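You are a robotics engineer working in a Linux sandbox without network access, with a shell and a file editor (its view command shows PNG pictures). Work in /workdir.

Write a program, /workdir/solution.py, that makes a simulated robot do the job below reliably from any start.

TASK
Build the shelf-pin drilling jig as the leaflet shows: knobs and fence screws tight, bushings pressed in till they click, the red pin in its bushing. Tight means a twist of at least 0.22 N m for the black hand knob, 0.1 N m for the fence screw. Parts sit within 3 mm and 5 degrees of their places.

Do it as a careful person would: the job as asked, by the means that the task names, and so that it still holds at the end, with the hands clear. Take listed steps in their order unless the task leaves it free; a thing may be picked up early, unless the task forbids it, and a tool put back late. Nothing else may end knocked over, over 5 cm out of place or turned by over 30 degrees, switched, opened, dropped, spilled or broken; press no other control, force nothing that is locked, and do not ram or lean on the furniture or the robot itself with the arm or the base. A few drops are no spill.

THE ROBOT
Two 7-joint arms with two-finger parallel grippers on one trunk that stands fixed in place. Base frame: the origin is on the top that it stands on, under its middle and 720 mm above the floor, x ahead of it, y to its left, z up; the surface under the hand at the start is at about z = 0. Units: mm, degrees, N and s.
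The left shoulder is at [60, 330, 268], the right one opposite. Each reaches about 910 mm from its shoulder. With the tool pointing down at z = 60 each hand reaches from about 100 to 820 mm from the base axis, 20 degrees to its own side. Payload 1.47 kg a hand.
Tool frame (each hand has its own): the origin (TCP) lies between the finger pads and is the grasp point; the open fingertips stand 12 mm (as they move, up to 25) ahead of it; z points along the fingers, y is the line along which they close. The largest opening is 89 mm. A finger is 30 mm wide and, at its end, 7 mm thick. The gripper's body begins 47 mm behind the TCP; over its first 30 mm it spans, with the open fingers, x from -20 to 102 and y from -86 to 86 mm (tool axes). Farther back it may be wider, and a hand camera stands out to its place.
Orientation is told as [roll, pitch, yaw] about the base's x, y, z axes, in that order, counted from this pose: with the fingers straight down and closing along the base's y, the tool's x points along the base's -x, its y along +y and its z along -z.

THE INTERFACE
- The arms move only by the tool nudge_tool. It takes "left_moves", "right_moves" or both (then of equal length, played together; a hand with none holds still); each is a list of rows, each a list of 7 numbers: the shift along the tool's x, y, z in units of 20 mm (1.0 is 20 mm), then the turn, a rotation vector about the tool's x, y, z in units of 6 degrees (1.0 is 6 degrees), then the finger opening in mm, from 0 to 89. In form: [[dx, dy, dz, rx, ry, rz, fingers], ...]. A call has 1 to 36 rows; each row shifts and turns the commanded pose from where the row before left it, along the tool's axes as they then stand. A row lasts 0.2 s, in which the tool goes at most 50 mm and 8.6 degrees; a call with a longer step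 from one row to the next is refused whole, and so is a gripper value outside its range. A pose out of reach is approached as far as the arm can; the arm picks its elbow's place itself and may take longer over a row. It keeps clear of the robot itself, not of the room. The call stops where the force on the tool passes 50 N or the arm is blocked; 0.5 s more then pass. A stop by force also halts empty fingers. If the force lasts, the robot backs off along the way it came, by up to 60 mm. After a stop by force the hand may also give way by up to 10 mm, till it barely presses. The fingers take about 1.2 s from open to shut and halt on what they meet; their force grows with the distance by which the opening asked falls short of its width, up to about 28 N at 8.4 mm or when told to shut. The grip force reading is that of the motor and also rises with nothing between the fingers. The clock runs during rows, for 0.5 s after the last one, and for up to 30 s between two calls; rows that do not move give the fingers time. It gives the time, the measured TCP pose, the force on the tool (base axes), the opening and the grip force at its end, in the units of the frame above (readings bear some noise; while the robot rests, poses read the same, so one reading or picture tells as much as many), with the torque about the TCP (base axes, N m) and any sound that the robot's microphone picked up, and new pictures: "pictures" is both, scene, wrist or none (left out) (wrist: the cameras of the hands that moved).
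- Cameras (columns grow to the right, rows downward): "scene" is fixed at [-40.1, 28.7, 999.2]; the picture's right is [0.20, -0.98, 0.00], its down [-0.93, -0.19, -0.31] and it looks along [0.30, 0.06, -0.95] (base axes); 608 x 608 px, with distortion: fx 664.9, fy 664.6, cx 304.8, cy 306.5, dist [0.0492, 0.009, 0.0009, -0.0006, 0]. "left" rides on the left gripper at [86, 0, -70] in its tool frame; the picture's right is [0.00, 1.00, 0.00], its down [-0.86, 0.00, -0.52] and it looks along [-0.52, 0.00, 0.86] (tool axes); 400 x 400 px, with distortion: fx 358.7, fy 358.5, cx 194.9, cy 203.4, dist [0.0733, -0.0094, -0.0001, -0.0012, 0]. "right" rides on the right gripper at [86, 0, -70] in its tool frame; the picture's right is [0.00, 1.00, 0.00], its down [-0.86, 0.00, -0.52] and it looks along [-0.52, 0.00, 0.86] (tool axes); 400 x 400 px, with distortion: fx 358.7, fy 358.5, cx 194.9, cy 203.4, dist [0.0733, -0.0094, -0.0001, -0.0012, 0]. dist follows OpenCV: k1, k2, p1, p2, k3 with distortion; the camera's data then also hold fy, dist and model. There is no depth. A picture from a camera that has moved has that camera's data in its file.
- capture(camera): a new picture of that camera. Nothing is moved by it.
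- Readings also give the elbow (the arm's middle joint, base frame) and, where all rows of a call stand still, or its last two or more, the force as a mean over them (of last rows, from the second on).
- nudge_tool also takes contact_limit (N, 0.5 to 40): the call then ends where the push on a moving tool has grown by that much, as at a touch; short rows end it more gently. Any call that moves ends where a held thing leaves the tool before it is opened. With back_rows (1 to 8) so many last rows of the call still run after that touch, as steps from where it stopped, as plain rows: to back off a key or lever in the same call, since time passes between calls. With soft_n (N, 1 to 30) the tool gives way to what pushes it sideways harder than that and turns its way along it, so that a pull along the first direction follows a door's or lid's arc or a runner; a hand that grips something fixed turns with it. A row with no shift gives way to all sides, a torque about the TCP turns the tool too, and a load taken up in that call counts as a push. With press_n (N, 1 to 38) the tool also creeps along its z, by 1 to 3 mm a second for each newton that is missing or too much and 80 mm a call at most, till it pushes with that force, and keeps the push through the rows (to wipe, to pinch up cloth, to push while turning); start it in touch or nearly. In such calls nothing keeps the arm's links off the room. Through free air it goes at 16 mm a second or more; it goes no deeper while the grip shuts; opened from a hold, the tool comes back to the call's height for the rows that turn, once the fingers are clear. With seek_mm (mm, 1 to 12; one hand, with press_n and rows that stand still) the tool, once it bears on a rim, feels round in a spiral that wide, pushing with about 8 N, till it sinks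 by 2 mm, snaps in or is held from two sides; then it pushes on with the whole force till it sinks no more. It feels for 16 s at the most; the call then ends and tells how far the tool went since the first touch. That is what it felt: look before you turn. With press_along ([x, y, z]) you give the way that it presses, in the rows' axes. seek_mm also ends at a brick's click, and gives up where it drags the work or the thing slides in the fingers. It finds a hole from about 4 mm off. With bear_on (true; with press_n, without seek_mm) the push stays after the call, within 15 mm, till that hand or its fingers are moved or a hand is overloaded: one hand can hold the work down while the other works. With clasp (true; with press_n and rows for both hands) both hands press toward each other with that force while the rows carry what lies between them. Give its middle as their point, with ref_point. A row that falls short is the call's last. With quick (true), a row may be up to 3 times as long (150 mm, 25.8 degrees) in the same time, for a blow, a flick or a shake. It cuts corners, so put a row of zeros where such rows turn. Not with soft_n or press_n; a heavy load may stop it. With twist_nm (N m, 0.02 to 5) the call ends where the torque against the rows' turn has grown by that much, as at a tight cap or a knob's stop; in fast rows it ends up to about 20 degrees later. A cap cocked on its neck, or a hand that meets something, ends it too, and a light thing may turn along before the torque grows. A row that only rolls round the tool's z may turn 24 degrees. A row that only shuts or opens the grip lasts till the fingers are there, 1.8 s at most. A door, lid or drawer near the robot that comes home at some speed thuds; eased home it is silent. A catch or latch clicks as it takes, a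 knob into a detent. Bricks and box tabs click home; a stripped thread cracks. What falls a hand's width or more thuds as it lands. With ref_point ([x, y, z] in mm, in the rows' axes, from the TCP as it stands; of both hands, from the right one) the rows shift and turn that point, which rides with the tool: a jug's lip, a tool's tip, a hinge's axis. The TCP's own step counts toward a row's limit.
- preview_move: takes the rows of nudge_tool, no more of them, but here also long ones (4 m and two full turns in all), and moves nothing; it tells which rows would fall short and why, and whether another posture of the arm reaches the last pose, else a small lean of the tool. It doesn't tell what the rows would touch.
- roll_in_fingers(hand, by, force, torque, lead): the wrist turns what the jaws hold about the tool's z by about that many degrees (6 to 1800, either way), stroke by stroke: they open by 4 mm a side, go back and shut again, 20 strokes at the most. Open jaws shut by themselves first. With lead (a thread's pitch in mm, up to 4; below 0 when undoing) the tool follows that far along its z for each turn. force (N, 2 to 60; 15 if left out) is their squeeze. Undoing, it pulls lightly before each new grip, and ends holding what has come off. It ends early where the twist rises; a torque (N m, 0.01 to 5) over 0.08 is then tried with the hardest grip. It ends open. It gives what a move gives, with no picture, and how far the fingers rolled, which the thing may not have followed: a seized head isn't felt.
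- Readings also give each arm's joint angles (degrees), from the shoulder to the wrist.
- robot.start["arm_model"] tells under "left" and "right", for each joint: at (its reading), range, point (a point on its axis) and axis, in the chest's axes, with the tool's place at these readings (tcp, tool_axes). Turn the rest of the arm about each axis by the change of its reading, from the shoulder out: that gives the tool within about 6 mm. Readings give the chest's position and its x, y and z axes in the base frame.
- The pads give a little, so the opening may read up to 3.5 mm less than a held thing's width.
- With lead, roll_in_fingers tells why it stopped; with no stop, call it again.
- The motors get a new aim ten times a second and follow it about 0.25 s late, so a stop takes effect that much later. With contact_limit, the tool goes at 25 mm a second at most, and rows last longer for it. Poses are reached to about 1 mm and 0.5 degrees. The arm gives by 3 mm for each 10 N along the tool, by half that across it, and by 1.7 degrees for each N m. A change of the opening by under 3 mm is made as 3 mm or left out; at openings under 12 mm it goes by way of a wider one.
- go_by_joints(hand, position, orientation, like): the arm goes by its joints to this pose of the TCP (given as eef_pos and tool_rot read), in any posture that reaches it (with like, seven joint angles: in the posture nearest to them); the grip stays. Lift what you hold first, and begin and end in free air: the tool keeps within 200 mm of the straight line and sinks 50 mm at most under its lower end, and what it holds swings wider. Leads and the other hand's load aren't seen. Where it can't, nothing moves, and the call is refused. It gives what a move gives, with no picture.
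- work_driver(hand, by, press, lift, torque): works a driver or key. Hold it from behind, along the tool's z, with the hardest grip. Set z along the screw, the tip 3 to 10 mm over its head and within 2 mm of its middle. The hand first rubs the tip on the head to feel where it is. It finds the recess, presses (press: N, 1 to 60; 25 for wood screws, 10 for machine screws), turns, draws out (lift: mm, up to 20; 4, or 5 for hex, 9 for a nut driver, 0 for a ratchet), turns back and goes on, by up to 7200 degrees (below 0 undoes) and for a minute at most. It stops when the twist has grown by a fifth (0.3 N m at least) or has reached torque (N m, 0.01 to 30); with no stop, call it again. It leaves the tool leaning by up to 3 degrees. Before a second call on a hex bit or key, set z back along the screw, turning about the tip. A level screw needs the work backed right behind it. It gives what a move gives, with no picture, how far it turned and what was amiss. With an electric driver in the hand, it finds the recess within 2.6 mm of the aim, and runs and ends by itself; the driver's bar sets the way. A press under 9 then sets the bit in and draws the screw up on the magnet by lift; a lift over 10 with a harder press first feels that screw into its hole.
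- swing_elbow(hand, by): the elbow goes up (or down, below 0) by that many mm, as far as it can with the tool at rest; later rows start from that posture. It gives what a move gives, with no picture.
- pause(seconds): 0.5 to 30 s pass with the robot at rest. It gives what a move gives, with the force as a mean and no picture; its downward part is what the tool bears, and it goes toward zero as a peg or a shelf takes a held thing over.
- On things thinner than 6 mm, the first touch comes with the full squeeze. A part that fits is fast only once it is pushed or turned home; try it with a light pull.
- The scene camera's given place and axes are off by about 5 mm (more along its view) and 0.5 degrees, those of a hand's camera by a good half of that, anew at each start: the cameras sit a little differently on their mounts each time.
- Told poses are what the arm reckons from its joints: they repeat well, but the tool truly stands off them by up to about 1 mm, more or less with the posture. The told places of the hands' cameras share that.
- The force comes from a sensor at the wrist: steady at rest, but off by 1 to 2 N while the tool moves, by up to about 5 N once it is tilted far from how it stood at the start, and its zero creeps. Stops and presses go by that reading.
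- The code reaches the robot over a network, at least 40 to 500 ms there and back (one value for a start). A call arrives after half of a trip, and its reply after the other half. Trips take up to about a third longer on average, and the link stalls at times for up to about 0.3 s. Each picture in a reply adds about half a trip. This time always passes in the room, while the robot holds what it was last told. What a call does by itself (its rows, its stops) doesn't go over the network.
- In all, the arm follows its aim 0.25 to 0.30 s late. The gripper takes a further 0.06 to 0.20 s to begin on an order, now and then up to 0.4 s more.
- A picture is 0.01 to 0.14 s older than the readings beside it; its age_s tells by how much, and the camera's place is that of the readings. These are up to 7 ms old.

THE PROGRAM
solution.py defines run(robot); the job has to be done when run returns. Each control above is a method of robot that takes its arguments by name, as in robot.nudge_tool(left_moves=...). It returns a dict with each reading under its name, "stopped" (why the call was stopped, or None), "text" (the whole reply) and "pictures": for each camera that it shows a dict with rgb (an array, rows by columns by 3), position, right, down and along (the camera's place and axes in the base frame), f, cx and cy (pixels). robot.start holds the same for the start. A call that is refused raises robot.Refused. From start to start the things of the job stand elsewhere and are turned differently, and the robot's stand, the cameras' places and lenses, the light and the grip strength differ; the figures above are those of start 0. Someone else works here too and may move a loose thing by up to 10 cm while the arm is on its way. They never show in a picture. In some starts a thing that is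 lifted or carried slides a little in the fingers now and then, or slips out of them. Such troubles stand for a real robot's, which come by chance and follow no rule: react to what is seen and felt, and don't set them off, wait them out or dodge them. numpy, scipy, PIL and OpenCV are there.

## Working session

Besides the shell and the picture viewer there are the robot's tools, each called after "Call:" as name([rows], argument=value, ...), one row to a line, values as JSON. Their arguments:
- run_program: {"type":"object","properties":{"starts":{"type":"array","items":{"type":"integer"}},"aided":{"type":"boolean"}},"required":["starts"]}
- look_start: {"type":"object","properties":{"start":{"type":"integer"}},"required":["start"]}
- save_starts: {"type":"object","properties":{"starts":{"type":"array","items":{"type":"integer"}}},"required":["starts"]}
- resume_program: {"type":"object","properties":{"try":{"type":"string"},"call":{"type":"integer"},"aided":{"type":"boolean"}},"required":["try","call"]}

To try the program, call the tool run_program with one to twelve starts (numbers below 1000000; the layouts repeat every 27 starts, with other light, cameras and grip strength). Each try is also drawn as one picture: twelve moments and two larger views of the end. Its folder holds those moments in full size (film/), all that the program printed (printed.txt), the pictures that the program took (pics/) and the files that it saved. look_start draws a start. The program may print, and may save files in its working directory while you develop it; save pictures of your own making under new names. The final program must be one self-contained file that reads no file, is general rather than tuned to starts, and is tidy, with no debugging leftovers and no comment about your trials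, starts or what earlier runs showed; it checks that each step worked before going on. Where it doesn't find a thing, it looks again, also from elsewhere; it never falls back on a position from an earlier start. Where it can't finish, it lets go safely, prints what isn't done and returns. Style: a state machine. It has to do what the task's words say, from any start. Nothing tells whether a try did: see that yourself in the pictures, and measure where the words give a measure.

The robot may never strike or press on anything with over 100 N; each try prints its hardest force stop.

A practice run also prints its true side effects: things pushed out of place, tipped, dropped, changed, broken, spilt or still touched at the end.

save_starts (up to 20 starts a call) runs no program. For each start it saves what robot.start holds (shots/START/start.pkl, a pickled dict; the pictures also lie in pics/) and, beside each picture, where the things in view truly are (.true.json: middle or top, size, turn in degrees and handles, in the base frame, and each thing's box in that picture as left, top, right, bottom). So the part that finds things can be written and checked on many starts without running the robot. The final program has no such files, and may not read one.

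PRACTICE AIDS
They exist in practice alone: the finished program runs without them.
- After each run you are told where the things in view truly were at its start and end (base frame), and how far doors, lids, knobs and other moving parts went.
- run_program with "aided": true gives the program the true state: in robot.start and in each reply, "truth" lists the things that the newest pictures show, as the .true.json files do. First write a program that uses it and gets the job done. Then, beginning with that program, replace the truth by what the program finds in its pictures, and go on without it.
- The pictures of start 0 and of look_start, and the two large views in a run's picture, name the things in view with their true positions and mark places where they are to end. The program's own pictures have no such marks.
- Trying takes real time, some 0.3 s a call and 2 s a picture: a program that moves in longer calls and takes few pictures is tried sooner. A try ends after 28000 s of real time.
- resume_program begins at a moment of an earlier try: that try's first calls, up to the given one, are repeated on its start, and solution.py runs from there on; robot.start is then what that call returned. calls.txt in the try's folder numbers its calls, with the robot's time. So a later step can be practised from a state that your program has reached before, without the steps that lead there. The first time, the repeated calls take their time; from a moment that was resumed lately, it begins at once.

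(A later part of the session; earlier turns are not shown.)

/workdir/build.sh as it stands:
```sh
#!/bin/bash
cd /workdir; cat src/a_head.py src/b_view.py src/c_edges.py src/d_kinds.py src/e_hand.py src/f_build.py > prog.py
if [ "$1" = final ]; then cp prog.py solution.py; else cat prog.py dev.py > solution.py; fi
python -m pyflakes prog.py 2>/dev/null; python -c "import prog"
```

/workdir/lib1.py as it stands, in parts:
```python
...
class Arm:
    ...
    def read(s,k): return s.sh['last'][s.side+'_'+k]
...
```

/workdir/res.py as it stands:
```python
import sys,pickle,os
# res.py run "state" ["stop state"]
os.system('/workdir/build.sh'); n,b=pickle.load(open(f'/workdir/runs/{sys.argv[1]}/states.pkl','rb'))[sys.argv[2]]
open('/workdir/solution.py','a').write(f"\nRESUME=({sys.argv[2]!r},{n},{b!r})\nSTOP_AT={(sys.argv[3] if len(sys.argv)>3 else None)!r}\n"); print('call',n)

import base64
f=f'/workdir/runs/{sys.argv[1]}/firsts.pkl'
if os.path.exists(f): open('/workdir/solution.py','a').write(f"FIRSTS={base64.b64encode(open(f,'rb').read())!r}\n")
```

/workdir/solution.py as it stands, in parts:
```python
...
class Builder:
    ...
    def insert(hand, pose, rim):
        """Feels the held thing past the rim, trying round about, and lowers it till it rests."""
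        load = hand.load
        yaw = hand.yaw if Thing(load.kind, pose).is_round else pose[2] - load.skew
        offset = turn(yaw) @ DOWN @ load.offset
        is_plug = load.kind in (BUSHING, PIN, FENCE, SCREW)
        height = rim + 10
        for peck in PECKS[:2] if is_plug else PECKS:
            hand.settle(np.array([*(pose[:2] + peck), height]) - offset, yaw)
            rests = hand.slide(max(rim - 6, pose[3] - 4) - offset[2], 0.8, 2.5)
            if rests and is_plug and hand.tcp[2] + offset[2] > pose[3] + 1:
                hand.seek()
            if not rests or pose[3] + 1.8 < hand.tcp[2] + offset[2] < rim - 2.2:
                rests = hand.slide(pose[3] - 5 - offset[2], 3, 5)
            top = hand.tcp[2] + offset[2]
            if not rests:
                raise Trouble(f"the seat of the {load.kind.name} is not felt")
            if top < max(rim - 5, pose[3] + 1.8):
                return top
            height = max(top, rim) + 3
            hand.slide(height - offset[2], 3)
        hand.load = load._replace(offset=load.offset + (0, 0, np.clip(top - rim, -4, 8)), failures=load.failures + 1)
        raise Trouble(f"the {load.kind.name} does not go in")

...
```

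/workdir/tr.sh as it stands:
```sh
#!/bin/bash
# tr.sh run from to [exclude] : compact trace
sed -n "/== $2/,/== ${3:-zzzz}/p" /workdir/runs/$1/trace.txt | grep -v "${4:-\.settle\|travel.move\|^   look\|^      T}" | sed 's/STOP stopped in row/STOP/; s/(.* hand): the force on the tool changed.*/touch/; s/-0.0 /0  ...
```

Call:
run_program(starts=[400,401,402,403,404,405,406,407,408,409,410,411], aided=false)

```text
start 400: the program ran to its end; ended at 1600 s after 820 calls; force stops 0; side effects: none; picture: runs/070_start400/film.png
truly, at the start (base frame, mm): jig base middle [270.0, 60.0, 37.0], turned -90.0 degrees; guide bar middle [379.0, 58.0, 9.0], turned -89.0 degrees; jig fence middle [435.0, 94.0, 10.0], turned -94.0 degrees; jig spacer middle [358.0, 252.0, 10.0], turned -90.0 degrees; fender washer middle [258.0, -180.0, 24.0], turned -73.0 degrees; jig spacer middle [360.0, 338.0, 10.0], turned -103.0 degrees; fender washer middle [254.0, -225.0, 29.0], turned -90.0 degrees; index pin middle [306.0, -245.0, 26.0], turned -90.0 degrees; drill bushing middle [254.0, 365.0, 21.0], turned -90.0 degrees; drill bushing middle [254.0, 315.0, 21.0], turned -90.0 degrees; drill bushing middle [254.0, 265.0, 21.0], turned -90.0 degrees; drill bushing middle [306.0, 365.0, 21.0], turned -90.0 degrees; drill bushing middle [306.0, 315.0, 21.0], turned -90.0 degrees; drill bushing middle [306.0, 265.0, 21.0], turned -90.0 degrees; black hand knob middle [419.0, 254.0, 11.0], turned -78.0 degrees; fence screw middle [306.0, -145.0, 21.0], turned -90.0 degrees
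truly, at the end (base frame, mm): jig base middle [285.0, 68.0, 37.0], turned -92.0 degrees; guide bar middle [263.0, 68.0, 47.0], turned -92.0 degrees; jig fence middle [311.0, 67.0, 24.0], turned -92.0 degrees; index pin middle [266.0, 148.0, 59.0], turned -94.0 degrees; drill bushing middle [263.0, 52.0, 53.0], turned -68.0 degrees; drill bushing middle [261.0, -12.0, 53.0], turned -92.0 degrees; drill bushing middle [264.0, 84.0, 53.0], turned -91.0 degrees; drill bushing middle [262.0, 20.0, 53.0], turned -91.0 degrees; drill bushing middle [266.0, 148.0, 53.0], turned -94.0 degrees; drill bushing middle [265.0, 116.0, 53.0], turned -92.0 degrees; black hand knob middle [267.0, 194.0, 69.0], turned -117.0 degrees; fence screw middle [313.0, 137.0, 21.0], turned -164.0 degrees; black hand knob middle [259.0, -56.0, 69.0], turned -99.0 degrees; fence screw middle [308.0, -3.0, 21.0], turned -167.0 degrees; pressure bar middle [283.0, 520.0, 15.0], turned -90.0 degrees; maple strip middle [280.0, 570.0, 16.0], turned -91.0 degrees
start knob 1: the knob does not go in
The jig is built.
calls 820 t 1600.1 cpu 28

start 401: the program ran to its end; ended at 1525 s after 820 calls; force stops 0; side effects: none; picture: runs/070_start401/film.png
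truly, at the start (base frame, mm): jig base middle [270.0, 60.0, 37.0], turned -90.0 degrees; guide bar middle [385.0, 69.0, 9.0], turned -89.0 degrees; jig fence middle [440.0, 55.0, 10.0], turned -91.0 degrees; jig spacer middle [363.0, 253.0, 10.0], turned -117.0 degrees; fender washer middle [248.0, -186.0, 19.0], turned -96.0 degrees; jig spacer middle [375.0, 353.0, 10.0], turned -88.0 degrees; fender washer middle [254.0, -225.0, 29.0], turned -90.0 degrees; index pin middle [306.0, -245.0, 26.0], turned -90.0 degrees; drill bushing middle [254.0, 365.0, 21.0], turned -90.0 degrees; drill bushing middle [254.0, 315.0, 21.0], turned -90.0 degrees; drill bushing middle [254.0, 265.0, 21.0], turned -90.0 degrees; drill bushing middle [306.0, 365.0, 21.0], turned -90.0 degrees; drill bushing middle [306.0, 315.0, 21.0], turned -90.0 degrees; drill bushing middle [306.0, 265.0, 21.0], turned -90.0 degrees; black hand knob middle [421.0, 271.0, 11.0], turned -85.0 degrees; fence screw middle [306.0, -145.0, 21.0], turned -90.0 degrees
truly, at the end (base frame, mm): jig base middle [276.0, 57.0, 37.0], turned -91.0 degrees; guide bar middle [254.0, 57.0, 47.0], turned -91.0 degrees; jig fence middle [301.0, 57.0, 24.0], turned -91.0 degrees; index pin middle [255.0, 137.0, 59.0], turned -79.0 degrees; drill bushing middle [253.0, 41.0, 53.0], turned -114.0 degrees; drill bushing middle [252.0, -23.0, 53.0], turned -91.0 degrees; drill bushing middle [253.0, 9.0, 53.0], turned -91.0 degrees; drill bushing middle [255.0, 137.0, 53.0], turned -112.0 degrees; drill bushing middle [255.0, 105.0, 53.0], turned -91.0 degrees; drill bushing middle [254.0, 73.0, 53.0], turned -92.0 degrees; black hand knob middle [256.0, 183.0, 69.0], turned -128.0 degrees; fence screw middle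 [300.0, -13.0, 21.0], turned -169.0 degrees; black hand knob middle [251.0, -67.0, 69.0], turned -128.0 degrees; fence screw middle [303.0, 127.0, 21.0], turned -168.0 degrees; pressure bar middle [283.0, 520.0, 15.0], turned -90.0 degrees; chest side middle [114.0, -661.0, 70.0], turned -90.0 degrees
press in bushing 6: the bushing has slipped from the fingers
The jig is built.
calls 820 t 1524.8 cpu 54

start 402: the program ran to its end; ended at 2440 s after 1148 calls; force stops 0; side effects: none; picture: runs/070_start402/film.png
truly, at the start (base frame, mm): jig base middle [270.0, 60.0, 37.0], turned -90.0 degrees; guide bar middle [385.0, 39.0, 9.0], turned -93.0 degrees; jig fence middle [443.0, 67.0, 10.0], turned -93.0 degrees; jig spacer middle [425.0, 224.0, 10.0], turned -103.0 degrees; fender washer middle [260.0, -143.0, 19.0], turned -86.0 degrees; jig spacer middle [370.0, 237.0, 10.0], turned -62.0 degrees; fender washer middle [269.0, -222.0, 24.0], turned -90.0 degrees; index pin middle [306.0, -245.0, 26.0], turned -90.0 degrees; drill bushing middle [254.0, 365.0, 21.0], turned -90.0 degrees; drill bushing middle [254.0, 315.0, 21.0], turned -90.0 degrees; drill bushing middle [254.0, 265.0, 21.0], turned -90.0 degrees; drill bushing middle [306.0, 365.0, 21.0], turned -90.0 degrees; drill bushing middle [306.0, 315.0, 21.0], turned -90.0 degrees; drill bushing middle [306.0, 265.0, 21.0], turned -90.0 degrees; black hand knob middle [366.0, 306.0, 11.0], turned -75.0 degrees; fence screw middle [306.0, -145.0, 21.0], turned -90.0 degrees
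truly, at the end (base frame, mm): jig base middle [268.0, 58.0, 37.0], turned -93.0 degrees; guide bar middle [246.0, 59.0, 47.0], turned -93.0 degrees; jig fence middle [293.0, 57.0, 24.0], turned -93.0 degrees; index pin middle [250.0, 138.0, 59.0], turned -93.0 degrees; drill bushing middle [242.0, -21.0, 53.0], turned -91.0 degrees; drill bushing middle [247.0, 75.0, 53.0], turned -93.0 degrees; drill bushing middle [250.0, 138.0, 53.0], turned -93.0 degrees; drill bushing middle [243.0, 11.0, 53.0], turned -93.0 degrees; drill bushing middle [245.0, 43.0, 53.0], turned -93.0 degrees; drill bushing middle [248.0, 106.0, 53.0], turned -93.0 degrees; black hand knob middle [240.0, -66.0, 69.0], turned -122.0 degrees; fence screw middle [297.0, 127.0, 21.0], turned -175.0 degrees; black hand knob middle [252.0, 184.0, 69.0], turned -84.0 degrees; fence screw middle [290.0, -13.0, 21.0], turned -167.0 degrees; pressure bar middle [283.0, 520.0, 15.0], turned -90.0 degrees; maple strip middle [280.0, 570.0, 16.0], turned -91.0 degrees
fit spacer 1: the spacer has slipped from the fingers
fit spacer 1: the fingers missed the spacer
put the driver back: the driver does not go in
put the driver back: the driver does not go into its stand
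The jig is built.
calls 1148 t 2439.6 cpu 62

start 403: the program ran to its end; ended at 1511 s after 792 calls; force stops 0; side effects: none; picture: runs/070_start403/film.png
truly, at the start (base frame, mm): jig base middle [270.0, 60.0, 37.0], turned -90.0 degrees; guide bar middle [375.0, 93.0, 9.0], turned -91.0 degrees; jig fence middle [429.0, 37.0, 10.0], turned -87.0 degrees; jig spacer middle [452.0, 198.0, 10.0], turned -78.0 degrees; fender washer middle [265.0, -181.0, 19.0], turned -83.0 degrees; jig spacer middle [381.0, 284.0, 10.0], turned -104.0 degrees; fender washer middle [254.0, -225.0, 29.0], turned -90.0 degrees; index pin middle [306.0, -245.0, 26.0], turned -90.0 degrees; drill bushing middle [254.0, 365.0, 21.0], turned -90.0 degrees; drill bushing middle [254.0, 315.0, 21.0], turned -90.0 degrees; drill bushing middle [254.0, 265.0, 21.0], turned -90.0 degrees; drill bushing middle [306.0, 365.0, 21.0], turned -90.0 degrees; drill bushing middle [306.0, 315.0, 21.0], turned -90.0 degrees; drill bushing middle [306.0, 265.0, 21.0], turned -90.0 degrees; black hand knob middle [438.0, 282.0, 11.0], turned -91.0 degrees; fence screw middle [306.0, -145.0, 21.0], turned -90.0 degrees
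truly, at the end (base frame, mm): jig base middle [270.0, 61.0, 37.0], turned -90.0 degrees; guide bar middle [248.0, 61.0, 47.0], turned -90.0 degrees; jig fence middle [295.0, 61.0, 24.0], turned -90.0 degrees; index pin middle [249.0, 141.0, 59.0], turned -90.0 degrees; drill bushing middle [248.0, 109.0, 53.0], turned -91.0 degrees; drill bushing middle [248.0, 45.0, 53.0], turned -90.0 degrees; drill bushing middle [248.0, 141.0, 53.0], turned -90.0 degrees; drill bushing middle [248.0, -19.0, 53.0], turned -89.0 degrees; drill bushing middle [248.0, 13.0, 53.0], turned -90.0 degrees; drill bushing middle [248.0, 77.0, 53.0], turned -90.0 degrees; black hand knob middle [248.0, 186.0, 69.0], turned -127.0 degrees; fence screw middle [295.0, -9.0, 21.0], turned -166.0 degrees; black hand knob middle [248.0, -64.0, 69.0], turned -120.0 degrees; fence screw middle [295.0, 131.0, 21.0], turned -167.0 degrees; pressure bar middle [283.0, 520.0, 15.0], turned -90.0 degrees; maple strip middle [280.0, 570.0, 16.0], turned -91.0 degrees
The jig is built.
calls 792 t 1511.3 cpu 36

start 404: the program ran to its end; ended at 1422 s after 772 calls; force stops 0; side effects: none; picture: runs/070_start404/film.png
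truly, at the start (base frame, mm): jig base middle [270.0, 60.0, 37.0], turned -90.0 degrees; guide bar middle [380.0, 47.0, 9.0], turned -92.0 degrees; jig fence middle [429.0, 83.0, 10.0], turned -89.0 degrees; jig spacer middle [388.0, 284.0, 10.0], turned -80.0 degrees; fender washer middle [271.0, -185.0, 19.0], turned -93.0 degrees; jig spacer middle [350.0, 384.0, 10.0], turned -98.0 degrees; fender washer middle [254.0, -225.0, 29.0], turned -90.0 degrees; index pin middle [306.0, -245.0, 26.0], turned -90.0 degrees; drill bushing middle [254.0, 365.0, 21.0], turned -90.0 degrees; drill bushing middle [254.0, 315.0, 21.0], turned -90.0 degrees; drill bushing middle [254.0, 265.0, 21.0], turned -90.0 degrees; drill bushing middle [306.0, 365.0, 21.0], turned -90.0 degrees; drill bushing middle [306.0, 315.0, 21.0], turned -90.0 degrees; drill bushing middle [306.0, 265.0, 21.0], turned -90.0 degrees; black hand knob middle [373.0, 231.0, 11.0], turned -90.0 degrees; fence screw middle [306.0, -145.0, 21.0], turned -90.0 degrees
truly, at the end (base frame, mm): jig base middle [278.0, 60.0, 37.0], turned -93.0 degrees; guide bar middle [256.0, 60.0, 47.0], turned -93.0 degrees; jig fence middle [303.0, 59.0, 24.0], turned -93.0 degrees; index pin middle [260.0, 140.0, 59.0], turned -94.0 degrees; drill bushing middle [252.0, -20.0, 53.0], turned -93.0 degrees; drill bushing middle [259.0, 140.0, 53.0], turned -94.0 degrees; drill bushing middle [255.0, 44.0, 53.0], turned -92.0 degrees; drill bushing middle [254.0, 12.0, 53.0], turned -93.0 degrees; drill bushing middle [258.0, 108.0, 53.0], turned -90.0 degrees; drill bushing middle [256.0, 76.0, 53.0], turned -92.0 degrees; black hand knob middle [261.0, 186.0, 69.0], turned -133.0 degrees; fence screw middle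 [306.0, 129.0, 21.0], turned -167.0 degrees; black hand knob middle [250.0, -64.0, 69.0], turned -131.0 degrees; fence screw middle [300.0, -11.0, 21.0], turned -166.0 degrees; pressure bar middle [283.0, 520.0, 15.0], turned -90.0 degrees; maple strip middle [280.0, 570.0, 16.0], turned -91.0 degrees
The jig is built.
calls 772 t 1422.1 cpu 32

start 405: the program ran to its end; ended at 1667 s after 715 calls; force stops 0; side effects: none; picture: runs/070_start405/film.png
truly, at the start (base frame, mm): jig base middle [270.0, 60.0, 37.0], turned -90.0 degrees; guide bar middle [373.0, 77.0, 9.0], turned -91.0 degrees; jig fence middle [446.0, 43.0, 10.0], turned -82.0 degrees; jig spacer middle [382.0, 282.0, 10.0], turned -81.0 degrees; fender washer middle [254.0, -165.0, 29.0], turned -90.0 degrees; jig spacer middle [350.0, 346.0, 10.0], turned -115.0 degrees; fender washer middle [254.0, -225.0, 29.0], turned -77.0 degrees; index pin middle [306.0, -245.0, 26.0], turned -90.0 degrees; drill bushing middle [254.0, 365.0, 21.0], turned -90.0 degrees; drill bushing middle [254.0, 315.0, 21.0], turned -90.0 degrees; drill bushing middle [254.0, 265.0, 21.0], turned -90.0 degrees; drill bushing middle [306.0, 365.0, 21.0], turned -90.0 degrees; drill bushing middle [306.0, 315.0, 21.0], turned -90.0 degrees; drill bushing middle [306.0, 265.0, 21.0], turned -90.0 degrees; black hand knob middle [444.0, 220.0, 11.0], turned -88.0 degrees; fence screw middle [306.0, -145.0, 21.0], turned -90.0 degrees
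truly, at the end (base frame, mm): jig base middle [276.0, 68.0, 37.0], turned -93.0 degrees; guide bar middle [254.0, 68.0, 47.0], turned -93.0 degrees; jig fence middle [301.0, 66.0, 24.0], turned -93.0 degrees; index pin middle [259.0, 148.0, 59.0], turned -94.0 degrees; drill bushing middle [250.0, -11.0, 53.0], turned -93.0 degrees; drill bushing middle [255.0, 84.0, 53.0], turned -93.0 degrees; drill bushing middle [257.0, 116.0, 53.0], turned -93.0 degrees; drill bushing middle [254.0, 52.0, 53.0], turned -92.0 degrees; drill bushing middle [252.0, 21.0, 53.0], turned -94.0 degrees; drill bushing middle [259.0, 148.0, 53.0], turned -93.0 degrees; black hand knob middle [262.0, 194.0, 69.0], turned -139.0 degrees; fence screw middle [297.0, -4.0, 21.0], turned -168.0 degrees; black hand knob middle [246.0, -55.0, 69.0], turned -113.0 degrees; fence screw middle [305.0, 136.0, 21.0], turned -168.0 degrees; pressure bar middle [283.0, 520.0, 15.0], turned -90.0 degrees; maple strip middle [280.0, 570.0, 16.0], turned -91.0 degrees
The jig is built.
calls 715 t 1667.2 cpu 27

start 406: the program ran to its end; ended at 1655 s after 928 calls; force stops 0; side effects: none; picture: runs/070_start406/film.png
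truly, at the start (base frame, mm): jig base middle [270.0, 60.0, 37.0], turned -90.0 degrees; guide bar middle [371.0, 44.0, 9.0], turned -94.0 degrees; jig fence middle [439.0, 34.0, 10.0], turned -94.0 degrees; jig spacer middle [364.0, 243.0, 10.0], turned -59.0 degrees; fender washer middle [247.0, -185.0, 19.0], turned -96.0 degrees; jig spacer middle [380.0, 333.0, 10.0], turned -109.0 degrees; fender washer middle [254.0, -225.0, 29.0], turned -90.0 degrees; index pin middle [306.0, -245.0, 26.0], turned -90.0 degrees; drill bushing middle [254.0, 365.0, 21.0], turned -90.0 degrees; drill bushing middle [254.0, 315.0, 21.0], turned -90.0 degrees; drill bushing middle [254.0, 265.0, 21.0], turned -90.0 degrees; drill bushing middle [306.0, 365.0, 21.0], turned -90.0 degrees; drill bushing middle [306.0, 315.0, 21.0], turned -90.0 degrees; drill bushing middle [306.0, 265.0, 21.0], turned -90.0 degrees; black hand knob middle [460.0, 236.0, 11.0], turned -73.0 degrees; fence screw middle [306.0, -145.0, 21.0], turned -90.0 degrees
truly, at the end (base frame, mm): jig base middle [277.0, 61.0, 37.0], turned -91.0 degrees; guide bar middle [255.0, 61.0, 47.0], turned -91.0 degrees; jig fence middle [301.0, 61.0, 24.0], turned -91.0 degrees; index pin middle [256.0, 141.0, 59.0], turned -91.0 degrees; drill bushing middle [255.0, 109.0, 53.0], turned -92.0 degrees; drill bushing middle [254.0, 45.0, 53.0], turned -90.0 degrees; drill bushing middle [256.0, 141.0, 53.0], turned -91.0 degrees; drill bushing middle [253.0, -19.0, 53.0], turned -91.0 degrees; drill bushing middle [254.0, 13.0, 53.0], turned -90.0 degrees; drill bushing middle [255.0, 77.0, 53.0], turned -91.0 degrees; black hand knob middle [251.0, -63.0, 69.0], turned -110.0 degrees; fence screw middle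 [303.0, 131.0, 21.0], turned -166.0 degrees; black hand knob middle [257.0, 186.0, 69.0], turned -74.0 degrees; fence screw middle [300.0, -9.0, 21.0], turned -165.0 degrees; pressure bar middle [283.0, 520.0, 15.0], turned -90.0 degrees; maple strip middle [280.0, 570.0, 16.0], turned -91.0 degrees
fit guide bar 1: the guide bar does not go in
fit fence 1: the fingers do not get round the fence
The jig is built.
calls 928 t 1655.0 cpu 49

start 407: the program ran to its end; ended at 2014 s after 956 calls; force stops 0; side effects: none; picture: runs/070_start407/film.png
truly, at the start (base frame, mm): jig base middle [270.0, 60.0, 37.0], turned -90.0 degrees; guide bar middle [371.0, 55.0, 9.0], turned -89.0 degrees; jig fence middle [445.0, 31.0, 10.0], turned -96.0 degrees; jig spacer middle [373.0, 258.0, 10.0], turned -86.0 degrees; fender washer middle [257.0, -184.0, 19.0], turned -92.0 degrees; jig spacer middle [503.0, 317.0, 10.0], turned -93.0 degrees; fender washer middle [254.0, -225.0, 29.0], turned -90.0 degrees; index pin middle [306.0, -245.0, 26.0], turned -90.0 degrees; drill bushing middle [254.0, 365.0, 21.0], turned -90.0 degrees; drill bushing middle [254.0, 315.0, 21.0], turned -90.0 degrees; drill bushing middle [254.0, 265.0, 21.0], turned -90.0 degrees; drill bushing middle [306.0, 365.0, 21.0], turned -90.0 degrees; drill bushing middle [306.0, 315.0, 21.0], turned -90.0 degrees; drill bushing middle [306.0, 265.0, 21.0], turned -90.0 degrees; black hand knob middle [451.0, 220.0, 11.0], turned -89.0 degrees; fence screw middle [306.0, -145.0, 21.0], turned -90.0 degrees
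truly, at the end (base frame, mm): jig base middle [267.0, 66.0, 37.0], turned -92.0 degrees; guide bar middle [244.0, 66.0, 47.0], turned -92.0 degrees; jig fence middle [292.0, 66.0, 24.0], turned -92.0 degrees; index pin middle [247.0, 146.0, 59.0], turned -92.0 degrees; drill bushing middle [242.0, -13.0, 53.0], turned -92.0 degrees; drill bushing middle [244.0, 50.0, 53.0], turned -93.0 degrees; drill bushing middle [246.0, 146.0, 53.0], turned -92.0 degrees; drill bushing middle [243.0, 18.0, 53.0], turned -92.0 degrees; drill bushing middle [245.0, 82.0, 53.0], turned -92.0 degrees; drill bushing middle [246.0, 114.0, 53.0], turned -93.0 degrees; black hand knob middle [248.0, 192.0, 69.0], turned -126.0 degrees; fence screw middle [289.0, -4.0, 21.0], turned -166.0 degrees; black hand knob middle [240.0, -58.0, 69.0], turned -110.0 degrees; fence screw middle [294.0, 136.0, 21.0], turned -165.0 degrees; pressure bar middle [283.0, 520.0, 15.0], turned -90.0 degrees; maple strip middle [280.0, 570.0, 16.0], turned -91.0 degrees
fit washer 2: the washer does not get to the tray's corner
The jig is built.
calls 956 t 2013.9 cpu 57

start 408: the program ran to its end; ended at 1528 s after 759 calls; force stops 0; side effects: none; picture: runs/070_start408/film.png
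truly, at the start (base frame, mm): jig base middle [270.0, 60.0, 37.0], turned -90.0 degrees; guide bar middle [374.0, 69.0, 9.0], turned -91.0 degrees; jig fence middle [440.0, 74.0, 10.0], turned -89.0 degrees; jig spacer middle [424.0, 213.0, 10.0], turned -83.0 degrees; fender washer middle [269.0, -166.0, 25.0], turned -85.0 degrees; jig spacer middle [354.0, 388.0, 10.0], turned -85.0 degrees; fender washer middle [269.0, -220.0, 24.0], turned -87.0 degrees; index pin middle [306.0, -245.0, 26.0], turned -90.0 degrees; drill bushing middle [254.0, 365.0, 21.0], turned -90.0 degrees; drill bushing middle [254.0, 315.0, 21.0], turned -90.0 degrees; drill bushing middle [254.0, 265.0, 21.0], turned -90.0 degrees; drill bushing middle [306.0, 365.0, 21.0], turned -90.0 degrees; drill bushing middle [306.0, 315.0, 21.0], turned -90.0 degrees; drill bushing middle [306.0, 265.0, 21.0], turned -90.0 degrees; black hand knob middle [405.0, 279.0, 11.0], turned -81.0 degrees; fence screw middle [306.0, -145.0, 21.0], turned -90.0 degrees
truly, at the end (base frame, mm): jig base middle [272.0, 61.0, 37.0], turned -97.0 degrees; guide bar middle [250.0, 64.0, 47.0], turned -96.0 degrees; jig fence middle [297.0, 58.0, 24.0], turned -97.0 degrees; fender washer middle [264.0, 188.0, 57.0], turned -141.0 degrees; jig spacer middle [236.0, -61.0, 28.0], turned -42.0 degrees; fender washer middle [236.0, -61.0, 57.0], turned 28.0 degrees; index pin middle [259.0, 143.0, 59.0], turned -97.0 degrees; drill bushing middle [245.0, 16.0, 53.0], turned -95.0 degrees; drill bushing middle [249.0, 48.0, 53.0], turned -93.0 degrees; drill bushing middle [252.0, 80.0, 53.0], turned -95.0 degrees; drill bushing middle [256.0, 111.0, 53.0], turned -96.0 degrees; drill bushing middle [259.0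, 143.0, 53.0], turned -97.0 degrees; black hand knob middle [264.0, 188.0, 69.0], turned -129.0 degrees; fence screw middle [305.0, 128.0, 21.0], turned -173.0 degrees; black hand knob middle [235.0, -61.0, 69.0], turned -70.0 degrees; fence screw middle [289.0, -11.0, 21.0], turned -171.0 degrees
The jig is built.
calls 759 t 1528.2 cpu 28

start 409: the program ran to its end; ended at 1830 s after 965 calls; force stops 0; side effects: none; picture: runs/070_start409/film.png
truly, at the start (base frame, mm): jig base middle [220.0, 10.0, 37.0], turned -90.0 degrees; guide bar middle [332.0, -21.0, 9.0], turned -95.0 degrees; jig fence middle [397.0, 8.0, 10.0], turned -86.0 degrees; jig spacer middle [308.0, 206.0, 10.0], turned -101.0 degrees; fender washer middle [204.0, -215.0, 29.0], turned -90.0 degrees; jig spacer middle [309.0, 282.0, 10.0], turned -89.0 degrees; fender washer middle [204.0, -274.0, 29.0], turned -89.0 degrees; index pin middle [256.0, -295.0, 26.0], turned -90.0 degrees; drill bushing middle [204.0, 315.0, 21.0], turned -90.0 degrees; drill bushing middle [204.0, 265.0, 21.0], turned -90.0 degrees; drill bushing middle [204.0, 215.0, 21.0], turned -90.0 degrees; drill bushing middle [256.0, 315.0, 21.0], turned -90.0 degrees; drill bushing middle [256.0, 265.0, 21.0], turned -90.0 degrees; drill bushing middle [256.0, 215.0, 21.0], turned -90.0 degrees; black hand knob middle [406.0, 203.0, 11.0], turned -104.0 degrees; fence screw middle [256.0, -195.0, 21.0], turned -90.0 degrees
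truly, at the end (base frame, mm): jig base middle [228.0, 16.0, 37.0], turned -89.0 degrees; guide bar middle [206.0, 16.0, 47.0], turned -89.0 degrees; jig fence middle [252.0, 17.0, 24.0], turned -89.0 degrees; index pin middle [204.0, 96.0, 59.0], turned -90.0 degrees; drill bushing middle [204.0, 64.0, 53.0], turned -92.0 degrees; drill bushing middle [207.0, -64.0, 53.0], turned -89.0 degrees; drill bushing middle [205.0, 32.0, 53.0], turned -92.0 degrees; drill bushing middle [207.0, -32.0, 53.0], turned -89.0 degrees; drill bushing middle [206.0, 0.0, 53.0], turned -89.0 degrees; drill bushing middle [204.0, 96.0, 53.0], turned -91.0 degrees; black hand knob middle [203.0, 141.0, 69.0], turned -152.0 degrees; fence screw middle [251.0, 87.0, 21.0], turned -163.0 degrees; black hand knob middle [208.0, -109.0, 69.0], turned -89.0 degrees; fence screw middle [254.0, -53.0, 21.0], turned -164.0 degrees; padauk strip middle [236.0, 568.0, 16.0], turned -91.0 degrees; maple strip middle [230.0, 520.0, 16.0], turned -91.0 degrees
fit guide bar 1: the guide bar does not go in
fit guide bar 1: the guide bar does not go in
fit washer 2: the washer does not go in
The jig is built.
calls 965 t 1830.0 cpu 37

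start 410: the program ran to its end; ended at 1691 s after 799 calls; force stops 0; side effects: none; picture: runs/070_start410/film.png
truly, at the start (base frame, mm): jig base middle [270.0, 60.0, 37.0], turned -90.0 degrees; guide bar middle [380.0, 44.0, 9.0], turned -95.0 degrees; jig fence middle [443.0, 30.0, 10.0], turned -90.0 degrees; jig spacer middle [365.0, 285.0, 10.0], turned -86.0 degrees; fender washer middle [268.0, -183.0, 19.0], turned -83.0 degrees; jig spacer middle [372.0, 380.0, 10.0], turned -69.0 degrees; fender washer middle [254.0, -225.0, 29.0], turned -90.0 degrees; index pin middle [306.0, -245.0, 26.0], turned -90.0 degrees; drill bushing middle [254.0, 365.0, 21.0], turned -90.0 degrees; drill bushing middle [254.0, 315.0, 21.0], turned -90.0 degrees; drill bushing middle [254.0, 265.0, 21.0], turned -90.0 degrees; drill bushing middle [306.0, 365.0, 21.0], turned -90.0 degrees; drill bushing middle [306.0, 315.0, 21.0], turned -90.0 degrees; drill bushing middle [306.0, 265.0, 21.0], turned -90.0 degrees; black hand knob middle [428.0, 290.0, 11.0], turned -97.0 degrees; fence screw middle [306.0, -145.0, 21.0], turned -90.0 degrees
truly, at the end (base frame, mm): jig base middle [275.0, 60.0, 37.0], turned -89.0 degrees; guide bar middle [252.0, 59.0, 47.0], turned -89.0 degrees; jig fence middle [300.0, 60.0, 24.0], turned -89.0 degrees; index pin middle [251.0, 139.0, 59.0], turned -89.0 degrees; drill bushing middle [253.0, -21.0, 53.0], turned -105.0 degrees; drill bushing middle [252.0, 43.0, 53.0], turned -76.0 degrees; drill bushing middle [252.0, 107.0, 53.0], turned -88.0 degrees; drill bushing middle [253.0, 11.0, 53.0], turned -89.0 degrees; drill bushing middle [252.0, 75.0, 53.0], turned -89.0 degrees; drill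 bushing middle [251.0, 139.0, 53.0], turned -89.0 degrees; black hand knob middle [251.0, 185.0, 69.0], turned -131.0 degrees; fence screw middle [299.0, 130.0, 21.0], turned -165.0 degrees; black hand knob middle [254.0, -65.0, 69.0], turned -111.0 degrees; fence screw middle [300.0, -10.0, 21.0], turned -163.0 degrees; pressure bar middle [283.0, 520.0, 15.0], turned -90.0 degrees; maple strip middle [280.0, 570.0, 16.0], turned -91.0 degrees
The jig is built.
calls 799 t 1690.6 cpu 35

start 411: the program ran to its end; ended at 1630 s after 751 calls; force stops 0; side effects: none; picture: runs/070_start411/film.png
truly, at the start (base frame, mm): jig base middle [270.0, 60.0, 37.0], turned -90.0 degrees; guide bar middle [381.0, 76.0, 9.0], turned -96.0 degrees; jig fence middle [456.0, 13.0, 10.0], turned -92.0 degrees; jig spacer middle [451.0, 160.0, 10.0], turned -73.0 degrees; fender washer middle [254.0, -165.0, 29.0], turned -90.0 degrees; jig spacer middle [366.0, 383.0, 10.0], turned -69.0 degrees; fender washer middle [251.0, -244.0, 19.0], turned -89.0 degrees; index pin middle [306.0, -245.0, 26.0], turned -90.0 degrees; drill bushing middle [254.0, 365.0, 21.0], turned -90.0 degrees; drill bushing middle [254.0, 315.0, 21.0], turned -90.0 degrees; drill bushing middle [254.0, 265.0, 21.0], turned -90.0 degrees; drill bushing middle [306.0, 365.0, 21.0], turned -90.0 degrees; drill bushing middle [306.0, 315.0, 21.0], turned -90.0 degrees; drill bushing middle [306.0, 265.0, 21.0], turned -90.0 degrees; black hand knob middle [414.0, 274.0, 11.0], turned -90.0 degrees; fence screw middle [306.0, -145.0, 21.0], turned -90.0 degrees
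truly, at the end (base frame, mm): jig base middle [274.0, 64.0, 37.0], turned -94.0 degrees; guide bar middle [252.0, 65.0, 47.0], turned -94.0 degrees; jig fence middle [299.0, 62.0, 24.0], turned -94.0 degrees; index pin middle [257.0, 144.0, 59.0], turned -94.0 degrees; drill bushing middle [253.0, 81.0, 53.0], turned -94.0 degrees; drill bushing middle [246.0, -15.0, 53.0], turned -94.0 degrees; drill bushing middle [250.0, 49.0, 53.0], turned -92.0 degrees; drill bushing middle [248.0, 17.0, 53.0], turned -93.0 degrees; drill bushing middle [257.0, 144.0, 53.0], turned -94.0 degrees; drill bushing middle [255.0, 113.0, 53.0], turned -94.0 degrees; black hand knob middle [260.0, 190.0, 69.0], turned -127.0 degrees; fence screw middle [294.0, -8.0, 21.0], turned -168.0 degrees; black hand knob middle [243.0, -59.0, 69.0], turned -129.0 degrees; fence screw middle [304.0, 132.0, 21.0], turned -168.0 degrees; pressure bar middle [283.0, 520.0, 15.0], turned -90.0 degrees; maple strip middle [280.0, 570.0, 16.0], turned -91.0 degrees
The jig is built.
calls 751 t 1630.2 cpu 28
```

```bash
cd /workdir; cp -r src src_bak_1545; W=135 ./tr.sh 070_start409 "fit guide bar 1" "fit washer 1" '\.settle\|travel.move\|^   look\|^      T\|settle.move\|take_posture' | sed 's/J\[[^]]*\]//; s/ in row//' | awk '/insert.slide/ && !/STOP/{next} {print}' | cut -c1-125 | head -80
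```

```text
== fit guide bar 1 call 123 t 247.6
   fit sight_jig [37] [218.51 10.72 0.23 18.00] d [-0.58 0.82 0.18] 1.00
   fit sight_jig [37] [218.51 10.72 0.23 18.00] d [0.00 -0.00 0.00] 1.00
   fit guide bar/examine_board [38, 39] [330.42 -21.41 -4.74 18.00] d [-0.43 1.02 0.17] 1.00
   fit shows_holes [38, 39] [330.39 -21.41 -4.74 18.00] d [-0.03 -0.01 0.00] 1.00
#134 268 r pinch.slide [331.8 -21.0 28.7] y-94.8 w 46.8   
#135 269 r pinch.grip [331.9 -20.9 28.9] y-94.9 Tz-0.05 w 35.9   
   fit shows_holes [40] [331.13 -20.79 -4.74 18.00] d [0.71 0.62 0.00] 0.88
#137 272 r lift.slide [331.4 -20.9 54.2] y-94.8 F[-1.0 0.1 -1.1] w 35.9   
   fit sight_jig [41] [218.74 10.42 0.22 18.00] d [0.23 -0.30 -0.01] 1.00
   fit sight_jig [41] [218.74 10.42 0.22 18.00] d [0.00 -0.00 -0.00] 1.00
   fit held [41] [196.81 10.36 0.35 149.25] d [0.16 0.00 0.05] 0.84
   fit held [41] [196.81 10.36 0.35 149.25] d [0.16 0.00 0.05] 0.84
   fit held [41] [196.48 10.36 0.29 148.19] d [-0.16 -0.00 -0.01] 0.45
#141 280 r insert.slide [197.7 11.4 102.4] y-89.8 w 35.9   STOP 17 touch
#145 286 r insert.slide [198.9 11.6 103.0] y-90.3 w 35.9   STOP 7 touch
#148 290 r insert.slide [197.7 12.1 101.9] y-89.8 w 35.9   STOP 8 touch
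#152 296 r insert.slide [196.8 12.3 102.3] y-89.8 w 35.9   STOP 8 touch
#157 302 r insert.slide [196.9 11.0 102.1] y-89.8 F[-1.1 0.4 -0.3] w 35.9   STOP 9 touch
#160 307 r insert.slide [197.3 9.7 102.7] y-90.3 w 35.9   STOP 8 touch
#163 311 r insert.slide [198.4 11.0 102.3] y-89.8 F[-1.0 -0.4 0.4] w 35.9   STOP 7 touch
#170 320 r insert.slide [199.5 12.4 101.0] [0 0.6 -90.0] F[-1.0 -0.3 0.1] w 35.9   STOP 9 touch
#173 324 r insert.slide [196.7 13.2 101.9] y-90.0 w 35.9   STOP 8 touch
#180 332 r insert.slide [195.3 11.5 101.0] y-89.9 w 35.9   STOP 9 touch
#183 337 r insert.slide [196.4 9.1 102.3] y-89.9 w 35.9   STOP 9 touch
#190 345 r insert.slide [198.3 8.2 101.8] y-89.9 F[-1.1 0 -1.1] w 35.9   STOP 8 touch
#193 350 r insert.slide [199.9 11.2 101.5] y-89.9 F[-1.0 -0.2 -0.2] Tz0.03 w 35.9   STOP 9 touch
!! fit guide bar 1 Trouble('the guide bar does not go in')
#195 353 r free_hands.slide [199.5 10.4 159.8] y-89.9 F[-0.9 -0.4 -1.6] w 35.9   
== fit guide bar 1 call 196 t 357.9
   fit sight_jig [42] [218.72 10.40 0.30 18.00] d [-0.02 -0.03 0.08] 1.00
   fit sight_jig [42] [218.72 10.40 0.30 18.00] d [-0.00 0.00 0.00] 1.00
   fit held [42] [197.28 10.99 0.07 152.10] d [0.18 1.01 0.12] 0.82
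#202 370 r insert.slide [197.5 10.9 101.1] y-90.2 F[-1.0 0.1 -0.1] w 35.9   STOP 15 touch
#209 378 r insert.slide [198.7 11.2 101.5] y-90.2 F[-0.7 0.1 -1.2] w 35.9   STOP 6 touch
#212 382 r insert.slide [197.1 12.0 101.8] y-89.7 F[-1.0 0.3 -1.2] w 35.9   STOP 5 touch
#216 388 r insert.slide [196.1 12.3 100.7] y-90.1 w 35.9   STOP 8 touch
#221 394 r insert.slide [196.0 10.2 101.7] y-90.1 F[-1.0 0.2 -1.1] w 35.9   STOP 6 touch
#224 399 r insert.slide [197.0 9.7 100.5] y-90.0 F[-1.2 0.4 -1.0] w 35.9   STOP 8 touch
#228 404 r insert.slide [198.4 9.9 100.8] y-90.1 F[-1.1 0.1 -0.3] w 35.9   STOP 8 touch
#231 409 r insert.slide [198.9 12.8 100.9] y-90.1 F[-1.0 -0.4 0.1] w 35.9   STOP 9 touch
#237 416 r insert.slide [196.6 12.5 101.8] y-89.8 F[-0.9 0.3 -1.0] w 35.9   STOP 6 touch
#242 423 r insert.slide [195.7 11.3 100.2] y-90.1 w 35.9   STOP 9 touch
#245 427 r insert.slide [196.0 10.0 101.0] y-90.0 F[-1.1 0.2 -0.1] w 35.9   STOP 8 touch
#248 432 r insert.slide [198.4 8.9 100.4] y-90.0 w 35.9   STOP 8 touch
#253 438 r insert.slide [199.4 10.7 100.5] y-89.5 F[-1.0 0.1 -0.8] w 35.9   STOP 8 touch
!! fit guide bar 1 Trouble('the guide bar does not go in')
#255 441 r free_hands.slide [198.9 10.1 160.2] y-89.6 F[-0.9 0.1 -1.0] w 35.9   
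== fit guide bar 1 call 256 t 445.9
#258 452 r present.swing [320.9 12.0 122.8] y-90.2 w 35.9   
#259 453 r present.swing [320.3 11.8 92.1] y-90.0 w 35.9   
#260 461 r set_down.slide [320.4 11.6 38.9] y-90.0 F[-1.0 0.4 -1.0] w 35.9   
#261 464 r set_down.slide [319.9 11.4 29.6] y-90.0 F[-0.9 0.1 -1.4] w 35.9   STOP 8 touch
#262 465 r let_go.grip [320.0 11.6 29.9] y-90.0 w 44.5   
#263 466 r let_go.slide [320.4 11.9 49.9] y-90.0 w 44.5   
#264 468 r let_go.slide [319.5 12.0 160.4] y-90.0 F[-1.0 -0.2 0.1] w 44.5   
   find guide bar [46, 47] [319.4 74.5 0.1 18.0] 0.86*1.00
   find fence [46, 47] [396.2 7.1 3.6 20.0] 1.00*0.64 [443.4 -13.9 0.4 20.0] 0.60*0.65 [174.8 -34.1 0.1 20.0] 0.70*0.32 [174.
   find knob [43, 44, 45, 46, 47] [282.4 378.7 0 22.5] 1.00*1.00 [406.0 201.9 0 22.5] 0.99*1.00 [119.7 335.7 0 22.5] 0.49*0.8
   find bushing [43, 44, 45, 46, 47] [203.8 264.9 0 33.0] 0.96*1.00 [255.6 314.3 0 33.0] 0.96*1.00 [255.6 264.3 0 33.0] 0.90*
   find pin [52, 53] [255.2 -293.8 0 49.0] 0.89*0.92
   find washer [52, 53] [203.6 -214.9 0 30.0] 1.00*1.00 [203.7 -274.3 0 30.0] 0.99*1.00 [94.6 -371.3 0 2.0] 0.40*0.65
   find screw [52, 53] [255.1 -194.0 0 38.0] 0.86*0.85 [255.3 -244.0 0 38.0] 0.91*0.74 [203.5 -218.6 0 38.0] 0.50*0.49 [200.7
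   find driver [52, 53] [357.2 -248.1 30.9 226.0] 0.78*0.94
   find guide bar [43, 44, 45, 46, 47, 48, 49, 50, 51, 52, 53, 54, 55, 56] [319.4 74.4 0.1 18.0] 0.84*0.86
   fit sight_jig [57] [218.81 9.95 0.08 18.00] d [0.09 -0.44 -0.22] 0.99
   fit sight_jig [57] [218.81 9.95 0.08 18.00] d [-0.00 -0.00 0.00] 0.99
   fit guide bar/examine_board [58, 59] [319.59 74.55 0.13 18.00] d [0.23 0.05 0.01] 1.00
   fit shows_holes [58, 59] [319.57 74.55 0.13 18.00] d [-0.02 0.00 0.00] 0.99
#309 553 l pinch.slide [320.0 74.7 28.7] y-89.9 w 46.3   
#310 554 l pinch.grip [319.8 75.0 28.5] y-89.9 w 35.9   
   fit shows_holes [60] [319.27 74.60 0.13 18.00] d [-0.32 0.05 0.00] 1.00
#312 557 l lift.slide [320.0 74.8 53.7] y-89.9 F[-0.2 0.3 -1.8] w 35.9   
   fit sight_jig [61] [219.40 9.84 0.11 18.00] d [0.59 -0.11 0.03] 1.00
   fit sight_jig [61] [219.40 9.84 0.11 18.00] d [-0.00 0.00 -0.00] 1.00
   fit held [61] [196.77 10.46 0.12 149.71] d [0.09 0.00 -0.00] 0.95
   fit held [61] [196.77 10.46 0.12 149.71] d [0.09 0.00 -0.01] 0.95
   fit held [61] [196.77 10.46 0.12 149.71] d [0.09 0.00 -0.01] 0.96
#317 570 l insert.slide [198.0 9.9 66.1] y-90.0 Tz-0.04 w 35.9   STOP 12 touch
#318 571 l let_go.grip [198.1 11.0 66.3] y-90.0 w 44.5   
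```

```bash
cd /workdir; cat > t46.py <<'EOF'
import glob,re,sys,collections
want=sys.argv[1]
for d in sorted(glob.glob('runs/070*')+glob.glob('runs/059*')+glob.glob('runs/049*')+glob.glob('runs/048*')+glob.glob('runs/07[1-9]*')):
    try: L=open(d+'/trace.txt').read().split('\n')
    except: continue
    st=None; out=collections.OrderedDict()
    for l in L:
        if l.startswith('=='): st=l[3:].split(' call')[0]
        elif st and want in st and 'insert.slide' in l:
            m=re.match(r'#\d+ \d+ (.) \S+ \[(.*?)\] \[(.*?)\]',l); p=list(map(float,m[2].split())); r=list(map(float,m[3].split()))
            out.setdefault(st,[]).append((m[1],p,r,'STOP' in l))
    s=''
    for k,v in out.items():
        ups=sum(1 for a,b in zip(v,v[1:]) if b[1][2]>a[1][2]+1.5 and not b[3])
        s+=' | %s %s n=%d d(%.1f %.1f y%.1f)'%(k[-1],v[0][0]+v[-1][0],ups+1,v[-1][1][0]-v[0][1][0],v[-1][1][1]-v[0][1][1],v[-1][2][2]-v[0][2][2])
    print(d[5:],s)
EOF
python t46.py "guide bar"
```

```text
048_start163  | 1 ll n=1 d(0.4 -0.3 y0.0)
048_start168  | 1 ll n=1 d(0.5 -0.5 y-0.1)
048_start169  | 1 ll n=1 d(0.2 -1.1 y-0.1)
048_start171  | 1 ll n=2 d(0.6 0.5 y-0.5)
048_start174  | 1 ll n=1 d(0.3 -1.0 y0.0)
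048_start220  | 1 rr n=1 d(0.5 0.6 y0.0)
049_start189  | 1 ll n=2 d(1.1 0.5 y0.0)
049_start191  | 1 ll n=1 d(0.4 -0.8 y0.0)
049_start192  | 1 ll n=1 d(0.2 -0.4 y0.0)
049_start199  | 1 ll n=1 d(0.3 -0.7 y0.0)
049_start200  | 1 ll n=1 d(0.0 -0.1 y-0.1)
049_start204  | 1 ll n=17 d(-0.8 1.2 y0.0)
049_start206  | 1 ll n=1 d(0.2 -0.4 y-0.1)
049_start247  | 1 rr n=1 d(0.7 0.6 y0.0)
059_start247  | 1 rr n=1 d(1.2 0.6 y0.0)
059_start290  | 1 ll n=14 d(-0.6 0.3 y0.0)
059_start291  | 1 ll n=1 d(0.1 -0.5 y-0.1)
059_start292  | 1 ll n=4 d(-1.1 0.5 y0.2)
059_start293  | 1 ll n=1 d(0.3 -0.5 y0.0)
059_start294  | 1 ll n=1 d(0.6 -0.1 y0.0)
059_start295  | 1 ll n=1 d(0.1 -0.4 y0.0)
059_start296  | 1 ll n=1 d(0.1 -0.8 y0.0)
070_start400  | 1 ll n=1 d(0.1 -0.5 y0.0)
070_start401  | 1 ll n=3 d(-0.2 1.2 y-0.3)
070_start402  | 1 ll n=1 d(0.4 -0.5 y0.0)
070_start403  | 1 ll n=1 d(0.2 -0.5 y0.0)
070_start404  | 1 ll n=1 d(0.5 -0.5 y-0.1)
070_start405  | 1 ll n=1 d(0.5 0.2 y0.0)
070_start406  | 1 ll n=14 d(-0.2 0.3 y0.2)
070_start407  | 1 ll n=1 d(0.1 -0.7 y0.0)
070_start408  | 1 ll n=1 d(0.4 -0.7 y-0.1)
070_start409  | 1 rl n=27 d(0.3 -1.5 y-0.2)
070_start410  | 1 ll n=1 d(0.4 -0.5 y0.0)
070_start411  | 1 ll n=1 d(0.5 -0.6 y0.0)
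```

```bash
cd /workdir; python res.py 070_start409 "fit guide bar 1" "fit washer 1"; sed -i 's/is_plug = load.kind in (BUSHING, PIN, FENCE, SCREW)/is_plug = load.kind in (BUSHING, PIN, FENCE, SCREW, BAR)/' solution.py; W=135 ./tr.sh 070_start407 "fit washer 2" "start knob 1" '\.settle\|travel.move\|^   look\|^      T\|settle.move\|take_posture\|push.slide\|fit parts' | sed 's/J\[[^]]*\]//; s/ in row//' | cut -c1-125 | head -64
```

```text
call 123
== fit washer 2 call 165 t 355.5
   find washer [47, 48] [257.1 -184.5 0 20.0] 0.75*0.96
#174 374 r fetch_washer.push [258.1 -192.2 42.7] y-102.5 w 0   
#175 376 r fetch_washer.push [256.7 -192.0 48.5] y-102.5 w 0   
   find washer [49, 50] [277.0 -187.9 0 20.0] 0.92*1.00
#184 399 r fetch_washer.push [278.7 -239.5 42.4] y-3.6 F[-1.3 1.8 3.9] w 0   
#185 401 r fetch_washer.push [278.4 -237.0 48.3] y-3.6 w 0   
   find washer [51, 52] [273.8 -257.6 0 20.0] 0.77*1.00
#194 422 r fetch_washer.push [260.8 -263.0 42.4] y-99.9 F[1.7 -1.0 3.5] w 0   
#195 424 r fetch_washer.push [262.2 -263.2 49.1] y-99.9 w 0   
   find washer [53, 54] [243.1 -251.5 0 20.0] 0.77*1.00
#208 448 r fetch_washer.push [234.0 -244.6 42.4] y-142.5 F[-1.4 1.2 3.3] w 0   
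#209 450 r fetch_washer.push [232.6 -243.2 48.2] y-142.4 w 0   
   find washer [55, 56] [247.7 -257.4 0 20.0] 0.82*1.00
#221 472 r fetch_washer.push [259.0 -258.2 42.6] y-56.3 F[1.9 0.2 3.3] w 0   
#222 474 r fetch_washer.push [260.2 -258.1 48.0] y-56.3 w 0   
   find washer [57, 58] [239.0 -263.0 0 20.0] 0.70*1.00
#233 495 r fetch_washer.push [258.7 -256.1 42.2] y-46.5 F[1.6 0.7 3.2] w 0   
#234 496 r fetch_washer.push [259.7 -254.9 47.9] y-46.5 w 0   
   find washer [59, 60] [239.0 -263.1 0 20.0] 0.79*1.00
#245 517 r fetch_washer.push [258.7 -254.9 42.4] y-45.2 F[1.7 0.7 2.8] Tz-0.03 w 0   
#246 519 r fetch_washer.push [259.2 -253.7 47.9] y-45.1 w 0   
   find washer [61, 62] [239.0 -263.2 0 20.0] 0.72*1.00
#257 540 r fetch_washer.push [259.2 -256.7 42.4] y-50.0 F[1.6 0.3 3.0] w 0   
#258 542 r fetch_washer.push [259.4 -255.7 47.7] y-50.0 w 0   
   find washer [63, 64] [239.2 -263.3 0 20.0] 0.73*1.00
#273 567 r fetch_washer.push [258.9 -255.9 42.3] y-44.8 F[1.6 0.6 3.1] w 0   
#274 568 r fetch_washer.push [259.6 -254.2 48.2] y-44.8 w 0   
   find washer [65, 66] [239.1 -263.2 0 20.0] 0.74*1.00
#285 589 r fetch_washer.push [258.9 -257.1 42.5] y-49.5 F[2.2 0.2 2.8] w 0   
#286 590 r fetch_washer.push [260.1 -255.4 48.0] y-49.4 w 0   
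   find washer [67, 68] [238.9 -262.9 0 20.0] 0.57*1.00
#301 616 r fetch_washer.push [257.3 -254.3 42.4] y-42.3 F[1.4 0.9 3.2] w 0   
#302 618 r fetch_washer.push [258.4 -253.4 47.9] y-42.3 w 0   
   find washer [69, 70] [239.1 -263.2 0 20.0] 0.70*1.00
#317 643 r fetch_washer.push [257.9 -255.7 42.7] y-44.9 F[1.8 0.8 3.0] w 0   
#318 644 r fetch_washer.push [259.1 -254.1 47.7] y-45.0 w 0   
!! fit washer 2 Trouble("the washer does not get to the tray's corner")
#320 648 r free_hands.grip [258.9 -254.7 92.2] y-45.0 w 10.0   
#321 650 r free_hands.slide [258.7 -254.0 159.8] y-45.0 w 10.0   
   find fence [75, 76] [444.0 30.0 -6.1 20.0] 1.00*0.61 [501.4 -39.8 0 20.0] 0.53*0.71 [226.0 122.2 -0.6 20.0] 0.94*0.29
   find knob [72, 73, 74, 75, 76] [389.4 406.8 0 22.5] 1.00*1.00 [450.9 218.4 0 22.5] 0.91*0.91 [121.7 336.1 0 22.5] 0.45*0.5
   find bushing [72, 73, 74, 75, 76] [254.4 366.4 0 33.0] 1.00*1.00 [306.6 365.9 0 33.0] 0.96*1.00 [254.2 316.5 0 33.0] 0.94*
   find pin [81, 82] [305.2 -244.5 0 49.0] 0.86*0.93
   find washer [81, 82] [238.8 -262.7 0 20.0] 0.71*1.00
   find screw [81, 82] [305.4 -195.0 0 38.0] 1.00*0.73 [305.5 -144.5 0 38.0] 0.91*0.78 [254.1 -222.5 0 38.0] 0.55*0.42
   find driver [81, 82] [402.9 -202.3 -0.5 226.0] 0.88*0.94
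   find washer [72, 73, 74, 75, 76, 77, 78, 79, 80, 81, 82, 83, 84, 85] [238.9 -263.3 0 20.0] 0.56*0.86 [257.2 365.3 0 30.0] 
== fit washer 2 call 355 t 716.5
   find washer [86, 87] [238.6 -263.0 0 20.0] 0.59*1.00
#371 759 r fetch_washer.push [230.7 -265.7 44.5] y-67.5 w 0   
#372 760 r fetch_washer.push [228.4 -266.8 49.1] y-67.5 w 0   
   find washer [88, 89] [239.7 -263.3 0 20.0] 0.78*1.00
#387 785 r fetch_washer.push [256.8 -254.2 42.5] y-63.7 F[2.3 0.3 3.1] w 0   
#388 786 r fetch_washer.push [257.6 -253.9 47.9] y-63.6 w 0   
   find washer [90, 91] [239.8 -263.3 0 20.0] 0.76*1.00
#399 806 r fetch_washer.push [256.5 -255.4 42.5] y-65.8 F[2.3 0.6 3.3] w 0   
#400 808 r fetch_washer.push [257.7 -254.3 48.2] y-65.7 w 0   
   find washer [92, 93] [239.2 -263.2 0 20.0] 0.73*1.00
#411 829 r fetch_washer.push [257.4 -255.8 42.3] y-57.1 F[2.0 0.9 3.2] w 0   
#412 830 r fetch_washer.push [257.9 -254.9 47.8] y-57.0 w 0   
   find washer [94, 95] [239.4 -263.3 0 20.0] 0.74*1.00
#423 850 r fetch_washer.push [257.9 -256.9 42.4] y-57.8 F[2.1 0.3 3.2] w 0   
#424 852 r fetch_washer.push [258.8 -255.8 48.7] y-57.8 w 0   
```

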